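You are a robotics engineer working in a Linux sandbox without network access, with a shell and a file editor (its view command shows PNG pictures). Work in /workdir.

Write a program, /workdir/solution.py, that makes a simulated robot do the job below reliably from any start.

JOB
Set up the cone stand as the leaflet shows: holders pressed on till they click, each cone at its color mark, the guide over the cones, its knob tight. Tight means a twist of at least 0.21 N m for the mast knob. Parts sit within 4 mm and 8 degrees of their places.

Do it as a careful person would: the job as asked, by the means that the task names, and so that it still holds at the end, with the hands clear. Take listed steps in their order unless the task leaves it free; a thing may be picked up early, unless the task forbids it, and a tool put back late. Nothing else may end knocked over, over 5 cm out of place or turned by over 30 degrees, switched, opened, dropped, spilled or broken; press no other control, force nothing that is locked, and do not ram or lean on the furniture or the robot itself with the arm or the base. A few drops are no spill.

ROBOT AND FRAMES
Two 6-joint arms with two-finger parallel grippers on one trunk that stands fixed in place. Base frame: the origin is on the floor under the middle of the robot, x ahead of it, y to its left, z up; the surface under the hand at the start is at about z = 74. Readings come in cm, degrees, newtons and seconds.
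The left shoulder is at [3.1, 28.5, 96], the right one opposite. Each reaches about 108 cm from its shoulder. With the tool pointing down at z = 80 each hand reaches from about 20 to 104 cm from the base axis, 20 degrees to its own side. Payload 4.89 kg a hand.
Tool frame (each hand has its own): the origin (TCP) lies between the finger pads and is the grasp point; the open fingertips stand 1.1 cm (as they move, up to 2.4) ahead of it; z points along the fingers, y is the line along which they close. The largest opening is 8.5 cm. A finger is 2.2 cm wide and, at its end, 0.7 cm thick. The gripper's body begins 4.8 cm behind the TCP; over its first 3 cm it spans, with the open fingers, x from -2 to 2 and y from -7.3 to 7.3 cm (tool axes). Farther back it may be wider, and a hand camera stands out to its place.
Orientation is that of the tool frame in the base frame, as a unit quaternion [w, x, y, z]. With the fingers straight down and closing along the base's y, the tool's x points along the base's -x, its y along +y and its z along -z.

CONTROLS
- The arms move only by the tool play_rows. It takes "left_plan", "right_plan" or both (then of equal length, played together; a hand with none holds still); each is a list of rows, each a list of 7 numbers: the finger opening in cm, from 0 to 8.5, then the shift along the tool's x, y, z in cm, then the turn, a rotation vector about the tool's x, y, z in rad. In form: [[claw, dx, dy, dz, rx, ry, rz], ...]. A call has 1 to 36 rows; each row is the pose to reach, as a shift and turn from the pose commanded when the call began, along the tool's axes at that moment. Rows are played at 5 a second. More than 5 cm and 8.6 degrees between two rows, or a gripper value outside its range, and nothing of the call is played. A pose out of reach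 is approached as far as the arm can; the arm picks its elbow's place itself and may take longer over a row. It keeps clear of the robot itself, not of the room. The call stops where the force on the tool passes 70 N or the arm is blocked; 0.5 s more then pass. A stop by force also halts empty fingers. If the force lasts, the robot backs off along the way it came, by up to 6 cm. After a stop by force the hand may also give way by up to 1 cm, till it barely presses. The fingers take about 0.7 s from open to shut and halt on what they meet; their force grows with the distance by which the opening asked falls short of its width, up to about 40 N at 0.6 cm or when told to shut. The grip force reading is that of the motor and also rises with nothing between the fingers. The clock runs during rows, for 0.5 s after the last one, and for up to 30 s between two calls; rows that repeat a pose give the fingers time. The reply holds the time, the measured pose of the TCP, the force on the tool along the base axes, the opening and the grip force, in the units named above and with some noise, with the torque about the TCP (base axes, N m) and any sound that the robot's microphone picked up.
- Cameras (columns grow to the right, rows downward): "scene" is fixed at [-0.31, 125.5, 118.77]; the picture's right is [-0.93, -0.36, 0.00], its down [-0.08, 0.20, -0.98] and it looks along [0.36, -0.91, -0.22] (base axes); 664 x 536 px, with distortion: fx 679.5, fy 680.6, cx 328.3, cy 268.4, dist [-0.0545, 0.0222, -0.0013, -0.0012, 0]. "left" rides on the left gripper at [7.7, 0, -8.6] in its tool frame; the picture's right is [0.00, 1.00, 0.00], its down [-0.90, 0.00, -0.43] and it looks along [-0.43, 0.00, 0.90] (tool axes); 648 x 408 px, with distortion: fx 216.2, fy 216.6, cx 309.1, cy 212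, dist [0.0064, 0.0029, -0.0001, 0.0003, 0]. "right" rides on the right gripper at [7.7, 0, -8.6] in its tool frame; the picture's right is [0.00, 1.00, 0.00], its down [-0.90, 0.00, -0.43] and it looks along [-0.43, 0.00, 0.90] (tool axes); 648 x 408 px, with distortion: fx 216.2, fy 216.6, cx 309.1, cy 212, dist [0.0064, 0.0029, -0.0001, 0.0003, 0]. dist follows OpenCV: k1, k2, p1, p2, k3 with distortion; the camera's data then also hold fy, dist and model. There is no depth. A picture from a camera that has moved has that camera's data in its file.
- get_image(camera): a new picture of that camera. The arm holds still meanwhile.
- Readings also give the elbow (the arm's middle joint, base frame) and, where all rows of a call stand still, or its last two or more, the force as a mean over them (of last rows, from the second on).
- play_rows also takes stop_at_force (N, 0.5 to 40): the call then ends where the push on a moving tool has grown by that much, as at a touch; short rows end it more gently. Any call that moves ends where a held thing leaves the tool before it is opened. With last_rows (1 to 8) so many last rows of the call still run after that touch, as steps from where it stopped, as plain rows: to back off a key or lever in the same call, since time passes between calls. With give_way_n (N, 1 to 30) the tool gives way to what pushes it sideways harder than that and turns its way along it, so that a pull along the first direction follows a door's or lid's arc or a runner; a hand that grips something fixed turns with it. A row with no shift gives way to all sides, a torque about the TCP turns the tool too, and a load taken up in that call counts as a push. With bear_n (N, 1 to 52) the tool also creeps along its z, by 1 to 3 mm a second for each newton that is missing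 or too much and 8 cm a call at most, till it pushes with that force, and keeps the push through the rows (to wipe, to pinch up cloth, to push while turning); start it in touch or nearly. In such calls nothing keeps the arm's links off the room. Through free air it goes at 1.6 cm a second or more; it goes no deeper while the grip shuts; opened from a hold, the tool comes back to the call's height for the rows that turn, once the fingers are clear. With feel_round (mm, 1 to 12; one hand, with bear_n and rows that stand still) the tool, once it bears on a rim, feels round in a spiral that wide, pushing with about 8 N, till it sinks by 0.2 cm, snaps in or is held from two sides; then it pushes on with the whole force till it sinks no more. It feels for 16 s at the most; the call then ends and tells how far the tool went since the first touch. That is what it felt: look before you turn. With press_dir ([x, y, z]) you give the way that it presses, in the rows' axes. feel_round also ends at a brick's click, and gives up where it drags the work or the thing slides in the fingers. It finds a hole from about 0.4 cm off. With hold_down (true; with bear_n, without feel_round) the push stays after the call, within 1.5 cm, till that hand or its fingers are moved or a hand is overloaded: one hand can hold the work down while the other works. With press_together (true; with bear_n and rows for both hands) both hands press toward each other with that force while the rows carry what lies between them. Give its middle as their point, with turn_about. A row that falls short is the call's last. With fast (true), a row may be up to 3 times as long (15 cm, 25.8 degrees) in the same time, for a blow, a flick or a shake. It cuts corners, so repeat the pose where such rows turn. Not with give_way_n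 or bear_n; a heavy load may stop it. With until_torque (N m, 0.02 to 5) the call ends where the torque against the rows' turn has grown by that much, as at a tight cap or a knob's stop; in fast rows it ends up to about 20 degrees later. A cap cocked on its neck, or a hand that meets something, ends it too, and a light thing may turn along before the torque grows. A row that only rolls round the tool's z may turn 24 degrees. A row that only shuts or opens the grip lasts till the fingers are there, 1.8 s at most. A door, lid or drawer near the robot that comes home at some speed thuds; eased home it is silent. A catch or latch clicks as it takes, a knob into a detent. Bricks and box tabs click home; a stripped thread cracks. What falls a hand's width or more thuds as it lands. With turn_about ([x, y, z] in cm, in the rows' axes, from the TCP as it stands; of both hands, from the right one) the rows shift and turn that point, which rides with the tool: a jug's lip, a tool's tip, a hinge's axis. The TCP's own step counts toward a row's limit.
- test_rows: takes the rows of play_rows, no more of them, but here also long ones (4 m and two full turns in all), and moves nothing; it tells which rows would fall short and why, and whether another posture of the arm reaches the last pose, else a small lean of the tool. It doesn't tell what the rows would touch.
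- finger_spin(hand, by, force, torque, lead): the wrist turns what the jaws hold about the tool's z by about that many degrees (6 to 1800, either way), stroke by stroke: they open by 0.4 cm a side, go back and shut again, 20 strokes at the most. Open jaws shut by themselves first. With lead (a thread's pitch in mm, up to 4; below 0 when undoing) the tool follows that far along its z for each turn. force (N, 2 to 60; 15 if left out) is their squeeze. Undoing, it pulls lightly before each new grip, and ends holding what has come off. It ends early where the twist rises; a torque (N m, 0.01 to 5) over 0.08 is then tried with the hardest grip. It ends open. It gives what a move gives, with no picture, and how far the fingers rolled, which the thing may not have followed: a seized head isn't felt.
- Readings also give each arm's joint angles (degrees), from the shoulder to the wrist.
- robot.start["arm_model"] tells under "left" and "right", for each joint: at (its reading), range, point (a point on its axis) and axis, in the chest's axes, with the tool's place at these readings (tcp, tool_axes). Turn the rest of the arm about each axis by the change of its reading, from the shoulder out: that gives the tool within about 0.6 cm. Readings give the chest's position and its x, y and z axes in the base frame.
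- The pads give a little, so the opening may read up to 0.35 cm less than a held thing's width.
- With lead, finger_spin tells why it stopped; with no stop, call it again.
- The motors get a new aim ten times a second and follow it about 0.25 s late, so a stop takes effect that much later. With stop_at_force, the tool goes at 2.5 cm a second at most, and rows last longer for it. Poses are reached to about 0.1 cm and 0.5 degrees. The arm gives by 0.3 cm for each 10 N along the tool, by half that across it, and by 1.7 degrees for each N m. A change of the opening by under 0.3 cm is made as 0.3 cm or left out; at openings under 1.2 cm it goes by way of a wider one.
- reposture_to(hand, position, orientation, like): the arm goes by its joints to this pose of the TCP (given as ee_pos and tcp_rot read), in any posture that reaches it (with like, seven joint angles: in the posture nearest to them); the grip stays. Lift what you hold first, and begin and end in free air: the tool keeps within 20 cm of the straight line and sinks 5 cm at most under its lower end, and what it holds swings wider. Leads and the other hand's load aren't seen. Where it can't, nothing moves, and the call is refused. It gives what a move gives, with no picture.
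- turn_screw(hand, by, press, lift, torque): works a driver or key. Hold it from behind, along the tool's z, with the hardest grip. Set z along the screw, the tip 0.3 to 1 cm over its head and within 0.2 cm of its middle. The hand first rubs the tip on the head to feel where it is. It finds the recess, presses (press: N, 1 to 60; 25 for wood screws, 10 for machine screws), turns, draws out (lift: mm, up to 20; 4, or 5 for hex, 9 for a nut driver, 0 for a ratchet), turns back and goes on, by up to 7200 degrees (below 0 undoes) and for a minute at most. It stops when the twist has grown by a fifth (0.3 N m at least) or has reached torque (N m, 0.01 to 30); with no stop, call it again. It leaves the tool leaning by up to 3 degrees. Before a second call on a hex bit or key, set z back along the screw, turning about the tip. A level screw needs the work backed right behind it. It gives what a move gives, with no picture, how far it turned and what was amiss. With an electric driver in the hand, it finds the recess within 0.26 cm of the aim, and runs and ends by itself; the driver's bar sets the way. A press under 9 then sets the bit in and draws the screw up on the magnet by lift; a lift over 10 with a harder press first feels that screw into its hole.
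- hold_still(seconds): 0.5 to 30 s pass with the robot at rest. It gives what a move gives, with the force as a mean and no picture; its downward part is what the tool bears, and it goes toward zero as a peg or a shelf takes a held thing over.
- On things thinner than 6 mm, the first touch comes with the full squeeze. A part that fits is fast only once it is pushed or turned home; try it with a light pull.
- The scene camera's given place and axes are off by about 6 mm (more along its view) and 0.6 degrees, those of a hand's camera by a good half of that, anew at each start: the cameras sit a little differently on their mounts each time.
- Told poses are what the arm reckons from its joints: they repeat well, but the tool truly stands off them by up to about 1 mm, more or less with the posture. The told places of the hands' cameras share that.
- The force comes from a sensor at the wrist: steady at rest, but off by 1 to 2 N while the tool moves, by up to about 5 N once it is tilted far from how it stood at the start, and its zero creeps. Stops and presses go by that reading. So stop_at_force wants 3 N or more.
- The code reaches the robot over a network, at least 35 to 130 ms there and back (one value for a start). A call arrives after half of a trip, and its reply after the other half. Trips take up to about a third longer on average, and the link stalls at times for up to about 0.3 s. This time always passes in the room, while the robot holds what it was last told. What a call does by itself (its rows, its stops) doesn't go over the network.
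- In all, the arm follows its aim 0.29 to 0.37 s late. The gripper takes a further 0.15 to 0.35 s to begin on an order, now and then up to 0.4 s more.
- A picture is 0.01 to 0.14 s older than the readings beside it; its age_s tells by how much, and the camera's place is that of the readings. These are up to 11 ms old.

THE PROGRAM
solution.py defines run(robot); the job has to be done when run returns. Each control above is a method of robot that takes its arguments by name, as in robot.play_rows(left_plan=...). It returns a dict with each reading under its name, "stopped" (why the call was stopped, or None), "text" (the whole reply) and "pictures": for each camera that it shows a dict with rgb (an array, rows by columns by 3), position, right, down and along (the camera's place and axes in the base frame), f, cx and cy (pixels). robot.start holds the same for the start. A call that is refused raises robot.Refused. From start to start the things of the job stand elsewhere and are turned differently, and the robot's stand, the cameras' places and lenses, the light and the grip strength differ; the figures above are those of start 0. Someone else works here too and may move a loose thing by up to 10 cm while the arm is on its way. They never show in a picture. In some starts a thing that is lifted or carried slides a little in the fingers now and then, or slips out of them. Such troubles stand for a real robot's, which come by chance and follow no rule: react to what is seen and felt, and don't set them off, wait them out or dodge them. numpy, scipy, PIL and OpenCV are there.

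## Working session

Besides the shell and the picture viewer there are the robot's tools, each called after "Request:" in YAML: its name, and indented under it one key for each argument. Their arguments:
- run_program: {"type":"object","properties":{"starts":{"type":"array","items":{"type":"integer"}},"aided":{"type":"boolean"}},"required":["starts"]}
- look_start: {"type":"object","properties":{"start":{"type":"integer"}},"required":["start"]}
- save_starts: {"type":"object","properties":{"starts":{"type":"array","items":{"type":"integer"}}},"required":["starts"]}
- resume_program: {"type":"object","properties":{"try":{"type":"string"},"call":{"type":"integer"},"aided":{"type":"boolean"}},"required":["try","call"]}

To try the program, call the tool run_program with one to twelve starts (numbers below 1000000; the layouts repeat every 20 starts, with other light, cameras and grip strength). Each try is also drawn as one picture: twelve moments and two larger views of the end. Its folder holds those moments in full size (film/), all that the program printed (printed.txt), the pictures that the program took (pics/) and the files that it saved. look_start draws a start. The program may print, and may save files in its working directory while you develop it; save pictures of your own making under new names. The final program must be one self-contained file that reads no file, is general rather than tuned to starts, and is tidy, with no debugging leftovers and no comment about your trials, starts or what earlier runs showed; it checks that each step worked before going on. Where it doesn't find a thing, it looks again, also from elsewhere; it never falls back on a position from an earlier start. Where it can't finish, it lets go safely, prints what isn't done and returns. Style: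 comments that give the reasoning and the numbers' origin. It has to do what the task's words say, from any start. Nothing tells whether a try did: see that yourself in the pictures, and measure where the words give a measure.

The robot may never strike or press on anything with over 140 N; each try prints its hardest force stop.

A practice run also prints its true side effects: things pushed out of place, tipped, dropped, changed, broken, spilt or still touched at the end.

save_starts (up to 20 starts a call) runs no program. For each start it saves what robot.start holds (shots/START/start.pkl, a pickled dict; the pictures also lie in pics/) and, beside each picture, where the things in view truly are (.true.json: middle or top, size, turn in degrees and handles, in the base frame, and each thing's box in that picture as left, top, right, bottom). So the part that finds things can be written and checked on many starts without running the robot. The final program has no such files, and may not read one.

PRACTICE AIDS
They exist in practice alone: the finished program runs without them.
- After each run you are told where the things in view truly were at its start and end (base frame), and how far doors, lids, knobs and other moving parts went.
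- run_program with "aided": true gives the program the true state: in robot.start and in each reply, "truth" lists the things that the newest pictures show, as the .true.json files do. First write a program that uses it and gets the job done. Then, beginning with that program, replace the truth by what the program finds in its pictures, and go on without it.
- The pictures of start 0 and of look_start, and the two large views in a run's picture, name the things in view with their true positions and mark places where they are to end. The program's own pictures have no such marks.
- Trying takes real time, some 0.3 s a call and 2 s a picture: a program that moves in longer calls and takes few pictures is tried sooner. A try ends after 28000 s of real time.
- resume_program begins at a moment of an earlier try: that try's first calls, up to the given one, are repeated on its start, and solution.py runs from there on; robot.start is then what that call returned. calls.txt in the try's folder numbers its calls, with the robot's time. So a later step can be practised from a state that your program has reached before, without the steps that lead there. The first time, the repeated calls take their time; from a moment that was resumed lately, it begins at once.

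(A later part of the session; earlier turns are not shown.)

```bash
cd /workdir/dev; tail -c +28800 p6_job.py; echo ------; cat x_log.py; echo ------; cat x_drop.py; echo -----; cat k5.py; echo ----; cat dv.py; echo ----; cat sub.py; cat build.sh; cat /tmp/h.py
```

```text
r it stays there."""
        print("MOUNT", part.kind.name, part.pose.p)  # DEV
        hand = self.fetch(part, self.seat_pose(part, target, seat))
        free = self.join(hand, part, target, seat)
        try:
            if part.kind is KNOB:
                self.tighten(hand, part, target)
            else:
                self.press_home(hand, part, self.seat_pose(part, target, seat), free)
        except Impasse:
            part.put(part.pose)
            raise
        hand.relax(free)
        part.seat = Pose(seat, turn(Z, 90 * round((part.pose.yaw - target.pose.yaw) / 90)))
        part.put(target.pose @ part.seat, target)
        self.let_go(hand, part)
        if not self.in_place(hand, part) and part.kind not in (HOLDER, KNOB):   # these two were felt to be fast
            part.lose()
            raise Trouble("it isn't seen in its place")

    def look_on_seat(self, part, seat):
        """A part that slipped close over its seat may have dropped onto it; it is then taken up from there."""
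        _, _, views = self.look_round(seat.p)
        guesses = (seat.shifted(Z * height) for height in np.arange(0, part.kind.mouth + 1))
        score, pose = best(self.scene.refine(part.kind, guess, views, self.scene.screens()) for guess in guesses)
        print("   on seat", round(score, 2), pose.p - seat.p)  # DEV
        if score > GOOD:
            part.put(pose)

    def step(self, kind, target, seat, choose=None):
        """Mounts one part of that kind; after trouble it takes stock and tries anew."""
        base, seat, part = self.scene.one(BASE), np.array(seat, float), None
        for _ in range(8):
            try:
                if part:
                    self.free_hands()
                    if part.lost and flat(part.pose.p - self.seat_pose(part, target, seat).p) < 7:
                        self.look_on_seat(part, self.seat_pose(part, target, seat))
                    self.restock((base if base.lost else part).middle)
                part = (choose or self.nearest_loose)(kind)
                self.mount(part, target, seat)
                return part
            except Trouble as trouble:
                print(f"Trouble with the {kind.name}: {trouble}.")
        raise Impasse(f"the {kind.name} couldn't be fitted")

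    def nearest_loose(self, kind):
        return min(self.scene.loose(kind), key=lambda part: flat(part.middle - self.scene.one(BASE).middle))

    def next_cone(self, kind):
        """The loose cone for the first empty mark, by the pairing of all that are left whose colours agree best."""
        cones = self.scene.loose(kind)

        def misfit(order):
            d = np.array([cone.colour - colour for cone, colour in zip(order, self.marks[-len(cones):])])
            light = d.mean(1)   # orange and brown differ mostly in lightness, which the lamps shift for all alike
            return np.sum((d - light[:, None]) ** 2) + 0.3 * np.sum((light - light.mean()) ** 2)
        print("   colours", np.round(sorted(misfit(o) for o in itertools.permutations(cones))[:2], 3))  # DEV
        return min(itertools.permutations(cones), key=misfit)[0]

    def assemble(self):
        """The leaflet's steps, in its order."""
        self.survey()
        base = self.scene.one(BASE)
        holders = [self.step(HOLDER, base, (0, y, PLATE_TOP)) for y in PIN_Y]
        for holder in holders:
            self.step(CONE, holder, (0, 0, FLANGE_TOP), self.next_cone)
        mast = self.step(MAST, base, (SOCKET_X, 0, PLATE_TOP))
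        rod = self.step(ROD, mast, (0, 0, MAST_TOP - MAST_BORE))
        guide = self.step(GUIDE, rod, (0, 0, COLLAR_TOP))
        self.step(KNOB, guide, (0, 0, HUB_TOP))
        for hand in self.hands:
            self.park(hand)


def run(robot):
    job = Job(robot)
    try:
        job.assemble()
        print("DONE")
    except (Trouble, Impasse) as trouble:
        print("GAVE UP", trouble)
        job.free_hands()

------
# ---- DEV
import pickle, sys, time, traceback
np.set_printoptions(precision=3, suppress=True, linewidth=170)
LOG, JOB, LINES = [], [], []
_print = print
def print(*a, **k):
    t = ' '.join(str(x) for x in a); LINES.append(t); open('dev.txt', 'a').write(t + '\n')
def _pp(p): return None if p is None else (p.p, p.R)
_look = Hand.look
def _logged(self):
    v = _look(self)
    f = sys._getframe(1); tag = f.f_code.co_name + '<' + f.f_back.f_code.co_name
    LOG.append(dict(tag=tag, side=self.side, tool=_pp(self.pose), width=self.width, bias=self.bias, eye=_pp(self.eye), mount=_pp(self.mount),
                    parts=[(p.kind.name, p.pose.p, p.pose.R, p.carrier is self) for p in (JOB[0].scene.known() if JOB and JOB[0].scene else [])]))
    v.no = len(LOG) - 1
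    return v
Hand.look = _logged
_init = Workplace.__init__
def _init2(self, robot):
    _init(self, robot); JOB.append(self)
Workplace.__init__ = _init2
class Counted:
    def __init__(s, r, n=0): s.r, s.n, s.start = r, n, r.start; s.Refused = r.Refused
    def __getattr__(s, k):
        f = getattr(s.r, k)
        def g(**kw):
            s.n += 1
            r = f(**kw)
            if 'heard' in r['text']: print('   HEARD', s.n, r['text'][r['text'].index('heard'):][:90].split('\n')[0])
            return r
        return g
def snapshot(job, tag):
    sc = job.scene
    own = lambda c: None if c is None else ('hand', job.hands.index(c)) if isinstance(c, Hand) else ('part', sc.parts.index(c))
    st = dict(hands=[{k: _pp(v) if isinstance(v, Pose) else v for k, v in h.__dict__.items() if k != 'robot'} for h in job.hands],
              board=_pp(sc.board), marks=job.marks, blocks={k.name: (None, None, _pp(p)) for k, (s, p) in sc.blocks.items()}, leaflet=sc.room[-1][0] is LEAFLET and _pp(sc.room[-1][1]),
              parts=[dict(kind=p.kind.name, carrier=own(p.carrier), local=_pp(p.local), colour=p.colour, lost=p.lost, seat=_pp(p.seat), home=_pp(p.home)) for p in sc.parts])
    n = job.hands[0].robot.n
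    print('SNAP', tag, 'call', n, 'cpu', round(time.process_time()))
    pickle.dump(st, open(f'snap_{n}.pkl', 'wb'))
def restore(robot, path):
    st = pickle.load(open(path, 'rb')); job = Job.__new__(Job); job.hands = []; JOB.append(job)
    for d in st['hands']:
        h = Hand.__new__(Hand); h.robot = robot; h.clicked = False; h.gripped = d['width']; h.__dict__.update(d)
        for k in ('mount', 'eye', 'pose'): setattr(h, k, Pose(*d[k]))
        job.hands.append(h)
    sc = job.scene = Scene(Pose(*st['board'])); job.marks = st['marks']; sc.parts = []
    kinds = {k.name: k for k in KIT}
    for d in st['parts']:
        p = Part(kinds[d['kind']]); p.local = Pose(*d['local']); p.colour = d['colour']; p.lost = d.get('lost', False)
        for k in ('seat', 'home'): setattr(p, k, d.get(k) and Pose(*d[k]))
        sc.parts.append(p)
    for d, p in zip(st['parts'], sc.parts):
        if d['carrier']: p.carrier = (job.hands if d['carrier'][0] == 'hand' else sc.parts)[d['carrier'][1]]
    for k, (_, _, p) in st['blocks'].items(): sc.blocks[kinds[k]] = (kinds[k].blocks, Pose(*p))
    if st.get('leaflet'): sc.room[-1] = (LEAFLET, Pose(*st['leaflet']))
    return job
for _cls, _name in ((Job, 'mount'), (Workplace, 'free_hands')):
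    def _wrap(f, name):
        def g(self, *a, **k):
            if self.scene: snapshot(self, name + ' ' + ' '.join(x.kind.name for x in a[:1]))
            return f(self, *a, **k)
        return g
    setattr(_cls, _name, _wrap(getattr(_cls, _name), _name))
def SUMMARY():
    key = [l[:130] for l in LINES if not l.startswith(('  ', 'SNAP', 'MOUNT'))]
    return 'pecks ' + ''.join(l.split()[1] + ' ' for l in LINES if l.startswith('   peck')) + '\n' + '\n'.join(key[-16:])
def devrun(f):
    try: f()
    finally:
        _print(SUMMARY()); pickle.dump(LOG, open('log.pkl', 'wb'))
_run = run
def run(robot): devrun(lambda: _run(Counted(robot)))
def rest_of(job):
    """continue an assembly from a restored state"""
    sc = job.scene; base = sc.one(BASE)
    on = lambda kind, t, y=None: next((p for p in sc.all(kind) if p.carrier is t and (y is None or abs(p.seat.p[1] - y) < 1)), None)
    holders = [on(HOLDER, base, y) or job.step(HOLDER, base, (0, y, PLATE_TOP)) for y in PIN_Y]
    for h in holders: on(CONE, h) or job.step(CONE, h, (0, 0, FLANGE_TOP), job.next_cone)
    mast = on(MAST, base) or job.step(MAST, base, (SOCKET_X, 0, PLATE_TOP))
    rod = on(ROD, mast) or job.step(ROD, mast, (0, 0, MAST_TOP - MAST_BORE))
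    guide = on(GUIDE, rod) or job.step(GUIDE, rod, (0, 0, COLLAR_TOP))
    job.step(KNOB, guide, (0, 0, HUB_TOP))
    for hand in job.hands: job.park(hand)
    print('DONE')
_ts = Scene.take_stock
def _take_stock(self, kinds, regions, doubts=4):
    t = time.process_time(); lost = [p.kind.name for p in self.parts if p.lost and p.kind in kinds]
    r = _ts(self, kinds, regions, doubts)
    if lost: print('   take_stock', lost[:3], r, round(time.process_time() - t), 's')
    if time.process_time() > 900: raise Impasse('DEV cpu limit')
    return r
Scene.take_stock = _take_stock
------
# ---- DEV: drops of my own making, to exercise the recovery
DROPS = dict(holder=1, cone=1, mast=1, rod=1, guide=1, knob=1)
SEED = 0
_S = {}
_pick0 = Workplace.pick
def _pick(self, part, views, hand, *a):
    hand.drop_in = None
    _pick0(self, part, views, hand, *a)
    if 'rng' not in _S: _S['rng'] = np.random.default_rng([SEED, int(abs(self.scene.board.p[1]) * 1000)])
    rng, name = _S['rng'], part.kind.name
    left = len(self.scene.loose(part.kind)) + 1
    if part.home.tilt < 20 and DROPS.get(name, 0) > 0 and rng.random() < DROPS[name] / left:
        hand.drop_in = int(rng.integers(2, {'holder': 16, 'cone': 18, 'mast': 14, 'rod': 22, 'guide': 24, 'knob': 30}[name])); hand.drop_name = name
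Workplace.pick = _pick
_move0 = Hand.move
def _move(self, goal, step=3.5):
    n = getattr(self, 'drop_in', None)
    if n is not None and self.opening == 0:
        tools = line(self.pose, goal, step) + [goal]
        if n < len(tools):
            steps = [self.pose.inv() @ t for t in (tools + [goal] * 3)[:n + 3]]
            rows = [[float(v) for v in (0 if k < n else self.width + 0.9, *s.p, *rotvec(s.R))] for k, s in enumerate(steps)]
            self.read(self.robot.play_rows(**{self.side + "_plan": rows})); self.jaws(0)
            self.drop_in = None; DROPS[self.drop_name] -= 1
            raise Trouble(f'DROPPED at {np.round(self.pose.p)}')
        self.drop_in -= len(tools)
    _move0(self, goal, step)
Hand.move = _move
_feel0 = Hand.feel
def _feel(self, *a):
    self.drop_in = None; _feel0(self, *a)
Hand.feel = _feel
-----

def run(robot):
    def f():
        job = restore(Counted(robot, 237), '/workdir/runs/021_start7/snap_237.pkl')
        job.hands[0].gripped = 4.25
        part = job.held(job.hands[0]); job.free_hands(); job.restock(part.middle); rest_of(job)
    devrun(f)
----
# dev helpers
import pickle,sys,os,glob,json,time
HERE=os.path.dirname(os.path.abspath(__file__))
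for f in ('p1_geom.py','p2_models.py','p3_vision.py','p4_hand.py','p5_scene.py','p6_job.py'): exec(open(os.path.join(HERE,f)).read())
np.set_printoptions(precision=3,suppress=True,linewidth=170)
View.no=-1
KINDS={k.name:k for k in KIT}
def overlay(view,items,sc=3,crop=None,screens=(),g=0.7,label=''):
    im=cv2.resize(view.rgb[:,:,::-1],None,fx=sc,fy=sc,interpolation=cv2.INTER_CUBIC); im=(255*(np.clip(im,0,255)/255)**g).astype(np.uint8)
    allp=[]
    for shape,pose in items:
        e,n,o,w=view.match(shape,pose,2,[s for s in screens if s[1] is not pose])
        if not len(e): continue
        uv=(view.project(e[:,:3])+0.5)*sc-0.5; allp.append(uv)
        for p,oo,ww in zip(uv,o,w):
            c=(0,255,0) if ww>0.3 and abs(oo)<0.8 else (0,200,255) if ww>0.3 else (0,0,255)
            cv2.circle(im,(int(p[0]*16),int(p[1]*16)),14,c,-1,cv2.LINE_AA,4)
    if crop:
        c=np.vstack(allp) if allp else np.array([[300*sc,200*sc]]); c=(c.max(0)+c.min(0))/2
        im=cv2.getRectSubPix(im,crop,(float(int(c[0])),float(int(c[1]))))
    cv2.putText(im,label,(3,14),0,0.5,(0,255,255),1)
    return im
def sheet(ims,cols,out='/tmp/a.png'):
    h=max(i.shape[0] for i in ims); w=max(i.shape[1] for i in ims)
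    ims=[cv2.copyMakeBorder(i,0,h-i.shape[0],0,w-i.shape[1],0) for i in ims]
    while len(ims)%cols: ims.append(ims[0]*0)
    cv2.imwrite(out,np.vstack([np.hstack(ims[i:i+cols]) for i in range(0,len(ims),cols)]))
def load(name,final=True):
    d=os.path.join(HERE,'../runs',name); log=pickle.load(open(d+'/log.pkl','rb'))
    files=[f for f in sorted(glob.glob(d+'/pics/*.json'),key=lambda f:int(os.path.basename(f).split('_')[0])) if not os.path.basename(f).startswith('000') and 'true' not in f and 'scene' not in f]
    metas=[(f,np.array(json.load(open(f))['position'])) for f in files]; files=[]; k=0
    for e in log:
        want=(Pose(*e['tool'])@Pose(*e['eye'])).p+e['bias']
        while np.linalg.norm(metas[k][1]-want)>0.25: k+=1
        files.append(metas[k][0]); k+=1
    last={e['side']:e for e in log}; out=[]
    for i,(f,e) in enumerate(zip(files,log)):
        pic=json.load(open(f)); pic['rgb']=cv2.imread(f[:-5]+'.png')[:,:,::-1]
        c=last[e['side']] if final else e
        tool=Pose(*e['tool']).shifted(e['bias']-c['bias']); told=tool@Pose(*e['eye']) if 'eye' in e else camera_pose(pic).shifted(-c['bias'])
        v=View(pic,told,Pose(*c['mount']),(gripper_shape(e['width']),tool)); v.tag=e['tag']; v.side=e['side']; v.tool=tool; v.width=e['width']; v.no=i; v.age=pic.get('age_s')
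        v.parts=[(n,Pose(p,R),h) for n,p,R,h in e['parts']]; out.append(v)
    return out
def cut(v,point,half=40,sc=3,g=0.7,label=''):
    u=v.project(np.array(point,float)); im=cv2.getRectSubPix(v.rgb[:,:,::-1].copy(),(2*half,2*half),(float(u[0]),float(u[1])))
    im=cv2.resize(im,None,fx=sc,fy=sc,interpolation=cv2.INTER_CUBIC); im=(255*(np.clip(im,0,255)/255)**g).astype(np.uint8)
    cv2.putText(im,label or f'{v.no}',(3,14),0,0.5,(0,255,255),1); return im
def whole(v,sc=1,g=0.7):
    im=cv2.resize(v.rgb[:,:,::-1],None,fx=sc,fy=sc,interpolation=cv2.INTER_AREA); im=(255*(np.clip(im,0,255)/255)**g).astype(np.uint8)
    cv2.putText(im,f'{v.no} {v.tag}',(3,14),0,0.5,(0,255,255),1); return im
def scene_of(path):
    st=pickle.load(open(os.path.join(HERE,'../runs',path),'rb'))
    sc=Scene(Pose(*st['board'])); sc.parts=[]
    for d in st['parts']:
        p=Part(KINDS[d['kind']]); p.local=Pose(*d['local']); p.colour=d['colour']; p.lost=d.get('lost',False)
        for k in ('seat','home'): setattr(p,k,d.get(k) and Pose(*d[k]))
        sc.parts.append(p)
    for d,p in zip(st['parts'],sc.parts):
        if d['carrier'] and d['carrier'][0]=='part': p.carrier=sc.parts[d['carrier'][1]]
        elif d['carrier']: p.local=Pose(*st['hands'][d['carrier'][1]]['pose'])@p.local; p.lost=True
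    for k,(_,_,p) in st['blocks'].items(): sc.blocks[KINDS[k]]=(KINDS[k].blocks,Pose(*p))
    if st.get('leaflet'): sc.room[-1]=(LEAFLET,Pose(*st['leaflet']))
    return sc
----
def sub(f,*pairs):
    s=open(f).read()
    for a,b in zip(pairs[::2],pairs[1::2]):
        assert s.count(a)==1,(f,a,s.count(a)); s=s.replace(a,b)
    open(f,'w').write(s)
def span(f,a,b,new):
    s=open(f).read(); assert s.count(a)==1,(f,a,s.count(a)); i=s.index(a); j=len(s) if b is None else s.index(b,i+1)
    open(f,'w').write(s[:i]+new+s[j:])
#!/bin/sh
cd /workdir/dev; cat p1_geom.py p2_models.py p3_vision.py p4_hand.py p5_scene.py p6_job.py "$@" > ../solution.py; python3 -m pyflakes ../solution.py 2>/dev/null | head; python3 -m py_compile ../solution.py
exec(open('/workdir/dev/dv.py').read().replace("os.path.dirname(os.path.abspath(__file__))","'/workdir/dev'"))
```

```bash
cd /workdir; ls; ls runs 2>/dev/null | tail -30; cat dev/t5.py; df -h /workdir | tail -1
```

```text
__pycache__
dev
dev_bak1
dev_bak2
lst.py
lst2.py
mont.py
pics
runs
shots
solution.py
start0
017_start0
018_start0
019_start0
020_start0
021_start1
021_start2
021_start3
021_start4
021_start6
021_start7
022_start7
023_start7
024_start10
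024_start11
024_start12
024_start2
024_start5
024_start6
024_start8
024_start9
025_start13
025_start14
025_start2
025_start5
026_start0
026_start15
026_start16
026_start17
026_start18
026_start19
# offline planning over all layouts; "fall" puts each part down at random first
exec(open('dv.py').read())
import io,contextlib
class FakeRobot:
    def __init__(s,d): s.start=d
def truth(s):
    th={}
    for c in ['scene','left','right']:
        for t in json.load(open(f'../shots/{s}/pics/000_{c}.true.json'))['things']: th[(t['name'],tuple(t['centre']))]=t
    return list(th.values())
def fake_move(self,goal,step=3.5): self.pose=goal; self.width=self.opening if self.opening else self.width; PATH.append(goal)
Hand.move=fake_move; Hand.look=lambda self:None
NM={'cone stand base':BASE,'thread guide':GUIDE,'thread cone':CONE,'lower mast':MAST,'mast rod':ROD,'cone holder':HOLDER,'mast knob':KNOB}
FALL='fall' in sys.argv; rng=np.random.default_rng(int(os.environ.get('SEED',0)))
for s in [int(a) for a in sys.argv[1:] if a.isdigit()] or range(20):
    d=pickle.load(open(f'../shots/{s}/start.pkl','rb')); T=truth(s); job=Job(FakeRobot(d)); PATH=[]
    b=[t for t in T if t['name']=='cone stand board'][0]; sc=job.scene=Scene(Pose((*b['centre'][:2],74.9)))
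    sc.room[-1]=LEAFLET,sc.board@Pose((21.5,0,-0.9),turn(Y,27))
    for t in T:
        k=NM.get(t['name'])
        if k:
            p=[p for p in sc.all(k) if p.lost][0]
            p.put(Pose((*t['centre'][:2],74.9+k.rest),turn(Z,t['yaw']+90 if k.period else 0))@Pose(({BASE:-1.75,GUIDE:2.9}.get(k,0),0,0)))
            if k.blocks: sc.blocks[k]=k.blocks,p.pose
    if sc.one(KNOB).lost: sc.one(KNOB).put(sc.board@Pose((-8,-20,0)))
    base=sc.one(BASE); out=[]; t0=time.time()
    def pick(part,hand,tool,width):
        kind=part.kind; planned=part.pose@tool; hand.opening=width+2
        job.travel(hand,planned.shifted(-max(kind.top-kind.tips+1.5,4)*planned.up)); hand.move(planned); hand.opening=0; hand.width=width; part.put(part.pose,hand)
        return f"{hand.side[0].upper()}{180-planned.tilt:.0f}/{heading(planned):.0f}"
    def release(part,hand):
        hand.opening=hand.width=hand.width+1.3; hand.move(hand.pose.shifted(-max(part.kind.top-part.kind.tips+2,4)*hand.pose.up))
    def mount(part,target,seat):
        seat=np.array(seat,float); kind=part.kind; sp=job.seat_pose(part,target,seat); txt=kind.name[0]+':'; t1=time.time()
        fall=FALL and (kind not in (HOLDER,CONE) or rng.random()<.3)
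        while fall:
            c=part.middle+rng.random()*(sp.p-part.middle)+rng.normal(0,6,3); c[2]=74.9; q=sc.board.inv()@c
            if q[0]<-14: continue
            pose=kind.resting(rng.choice([0,180]) if kind in (GUIDE,KNOB) else kind.lying,rng.random()*360,0 if q[0]<19 else -.9).shifted(c)
            if gap(pose@kind.shape.hull,sc.screens(part)+sc.room[2:]).min()>0.1: part.put(pose); txt+=f'({q[0]:.0f},{q[1]:.0f},{np.degrees(np.arctan2(*pose.R[1::-1,2 if pose.tilt%180>1 else 0])):.0f},t{pose.tilt:.0f})'; break
        try:
            for _ in range(4):
                cost,*plan=job.plan(part,part.pose,sp,True)
                detour=(part.pose.tilt>40 and kind not in (MAST,ROD) or cost>9) and job.better_rest(part,sp,cost)
                if not detour: break
                (_,hand,*grip),pose=detour; txt+=pick(part,hand,*grip)
                _,g=job.best_turn(hand,part,pose.shifted(.25*Z),part.local.inv(),hand.width+1.3)
                job.travel(hand,(pose@g).shifted(3.5*Z)); hand.move(pose@g); txt+=f'>{180-hand.pose.tilt:.0f}/{heading(hand.pose):.0f}(t{pose.tilt:.0f}) '; part.put(pose); release(part,hand)
            if cost==np.inf: raise Trouble('no grip')
            hand=plan[0]; txt+=pick(part,*plan)
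            _,g=job.best_turn(hand,part,sp,part.local.inv(),hand.width+1.3,True); goal=sp@g; n=0
            for side in (-4,4,0) if target.kind in (MAST,ROD,GUIDE) else (0,):
                tool=goal.shifted(Z*(kind.clear+1.5)+side*goal.R[:,1])
                if not side or hand.reaches(tool,stretch=0.99) and min(sc.clearance(hand,[tool],hand.width,part,part.local))>1: job.travel(hand,tool); n+=1
            txt+=f'>{180-goal.tilt:.0f}/{heading(goal):.0f}'+(f'v{n}' if target.kind in (MAST,ROD,GUIDE) and n<3 else '')+(f' c{cost:.1f} {time.time()-t1:.0f}s' if fall else '')
            hand.move(goal); part.put(sp,target); release(part,hand)
        except Trouble as t:
            txt+=f' FAIL {t}'; part.put(sp,target)
            for h in job.hands: h.pose=Pose((42,45*h.outward,108),DOWN)
        if fall or 'FAIL' in txt or not FALL and kind not in (HOLDER,CONE): out.append(txt)
    H=[]
    for y,h in zip(PIN_Y,sorted(sc.all(HOLDER),key=lambda p:flat(p.middle-base.middle))): mount(h,base,(0,y,PLATE_TOP)); H.append(h)
    for c,h in zip(sc.all(CONE),H): mount(c,h,(0,0,FLANGE_TOP))
    m,r,g,k=[sc.one(k) for k in (MAST,ROD,GUIDE,KNOB)]
    mount(m,base,(SOCKET_X,0,PLATE_TOP)); mount(r,m,(0,0,11)); mount(g,r,(0,0,COLLAR_TOP)); mount(k,g,(0,0,HUB_TOP))
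    print(s,sc.board.p[:2],' | '.join(out),f'{time.time()-t0:.0f}s',flush=True)
/dev/vda        252G  3.1G   79G   4% /
```

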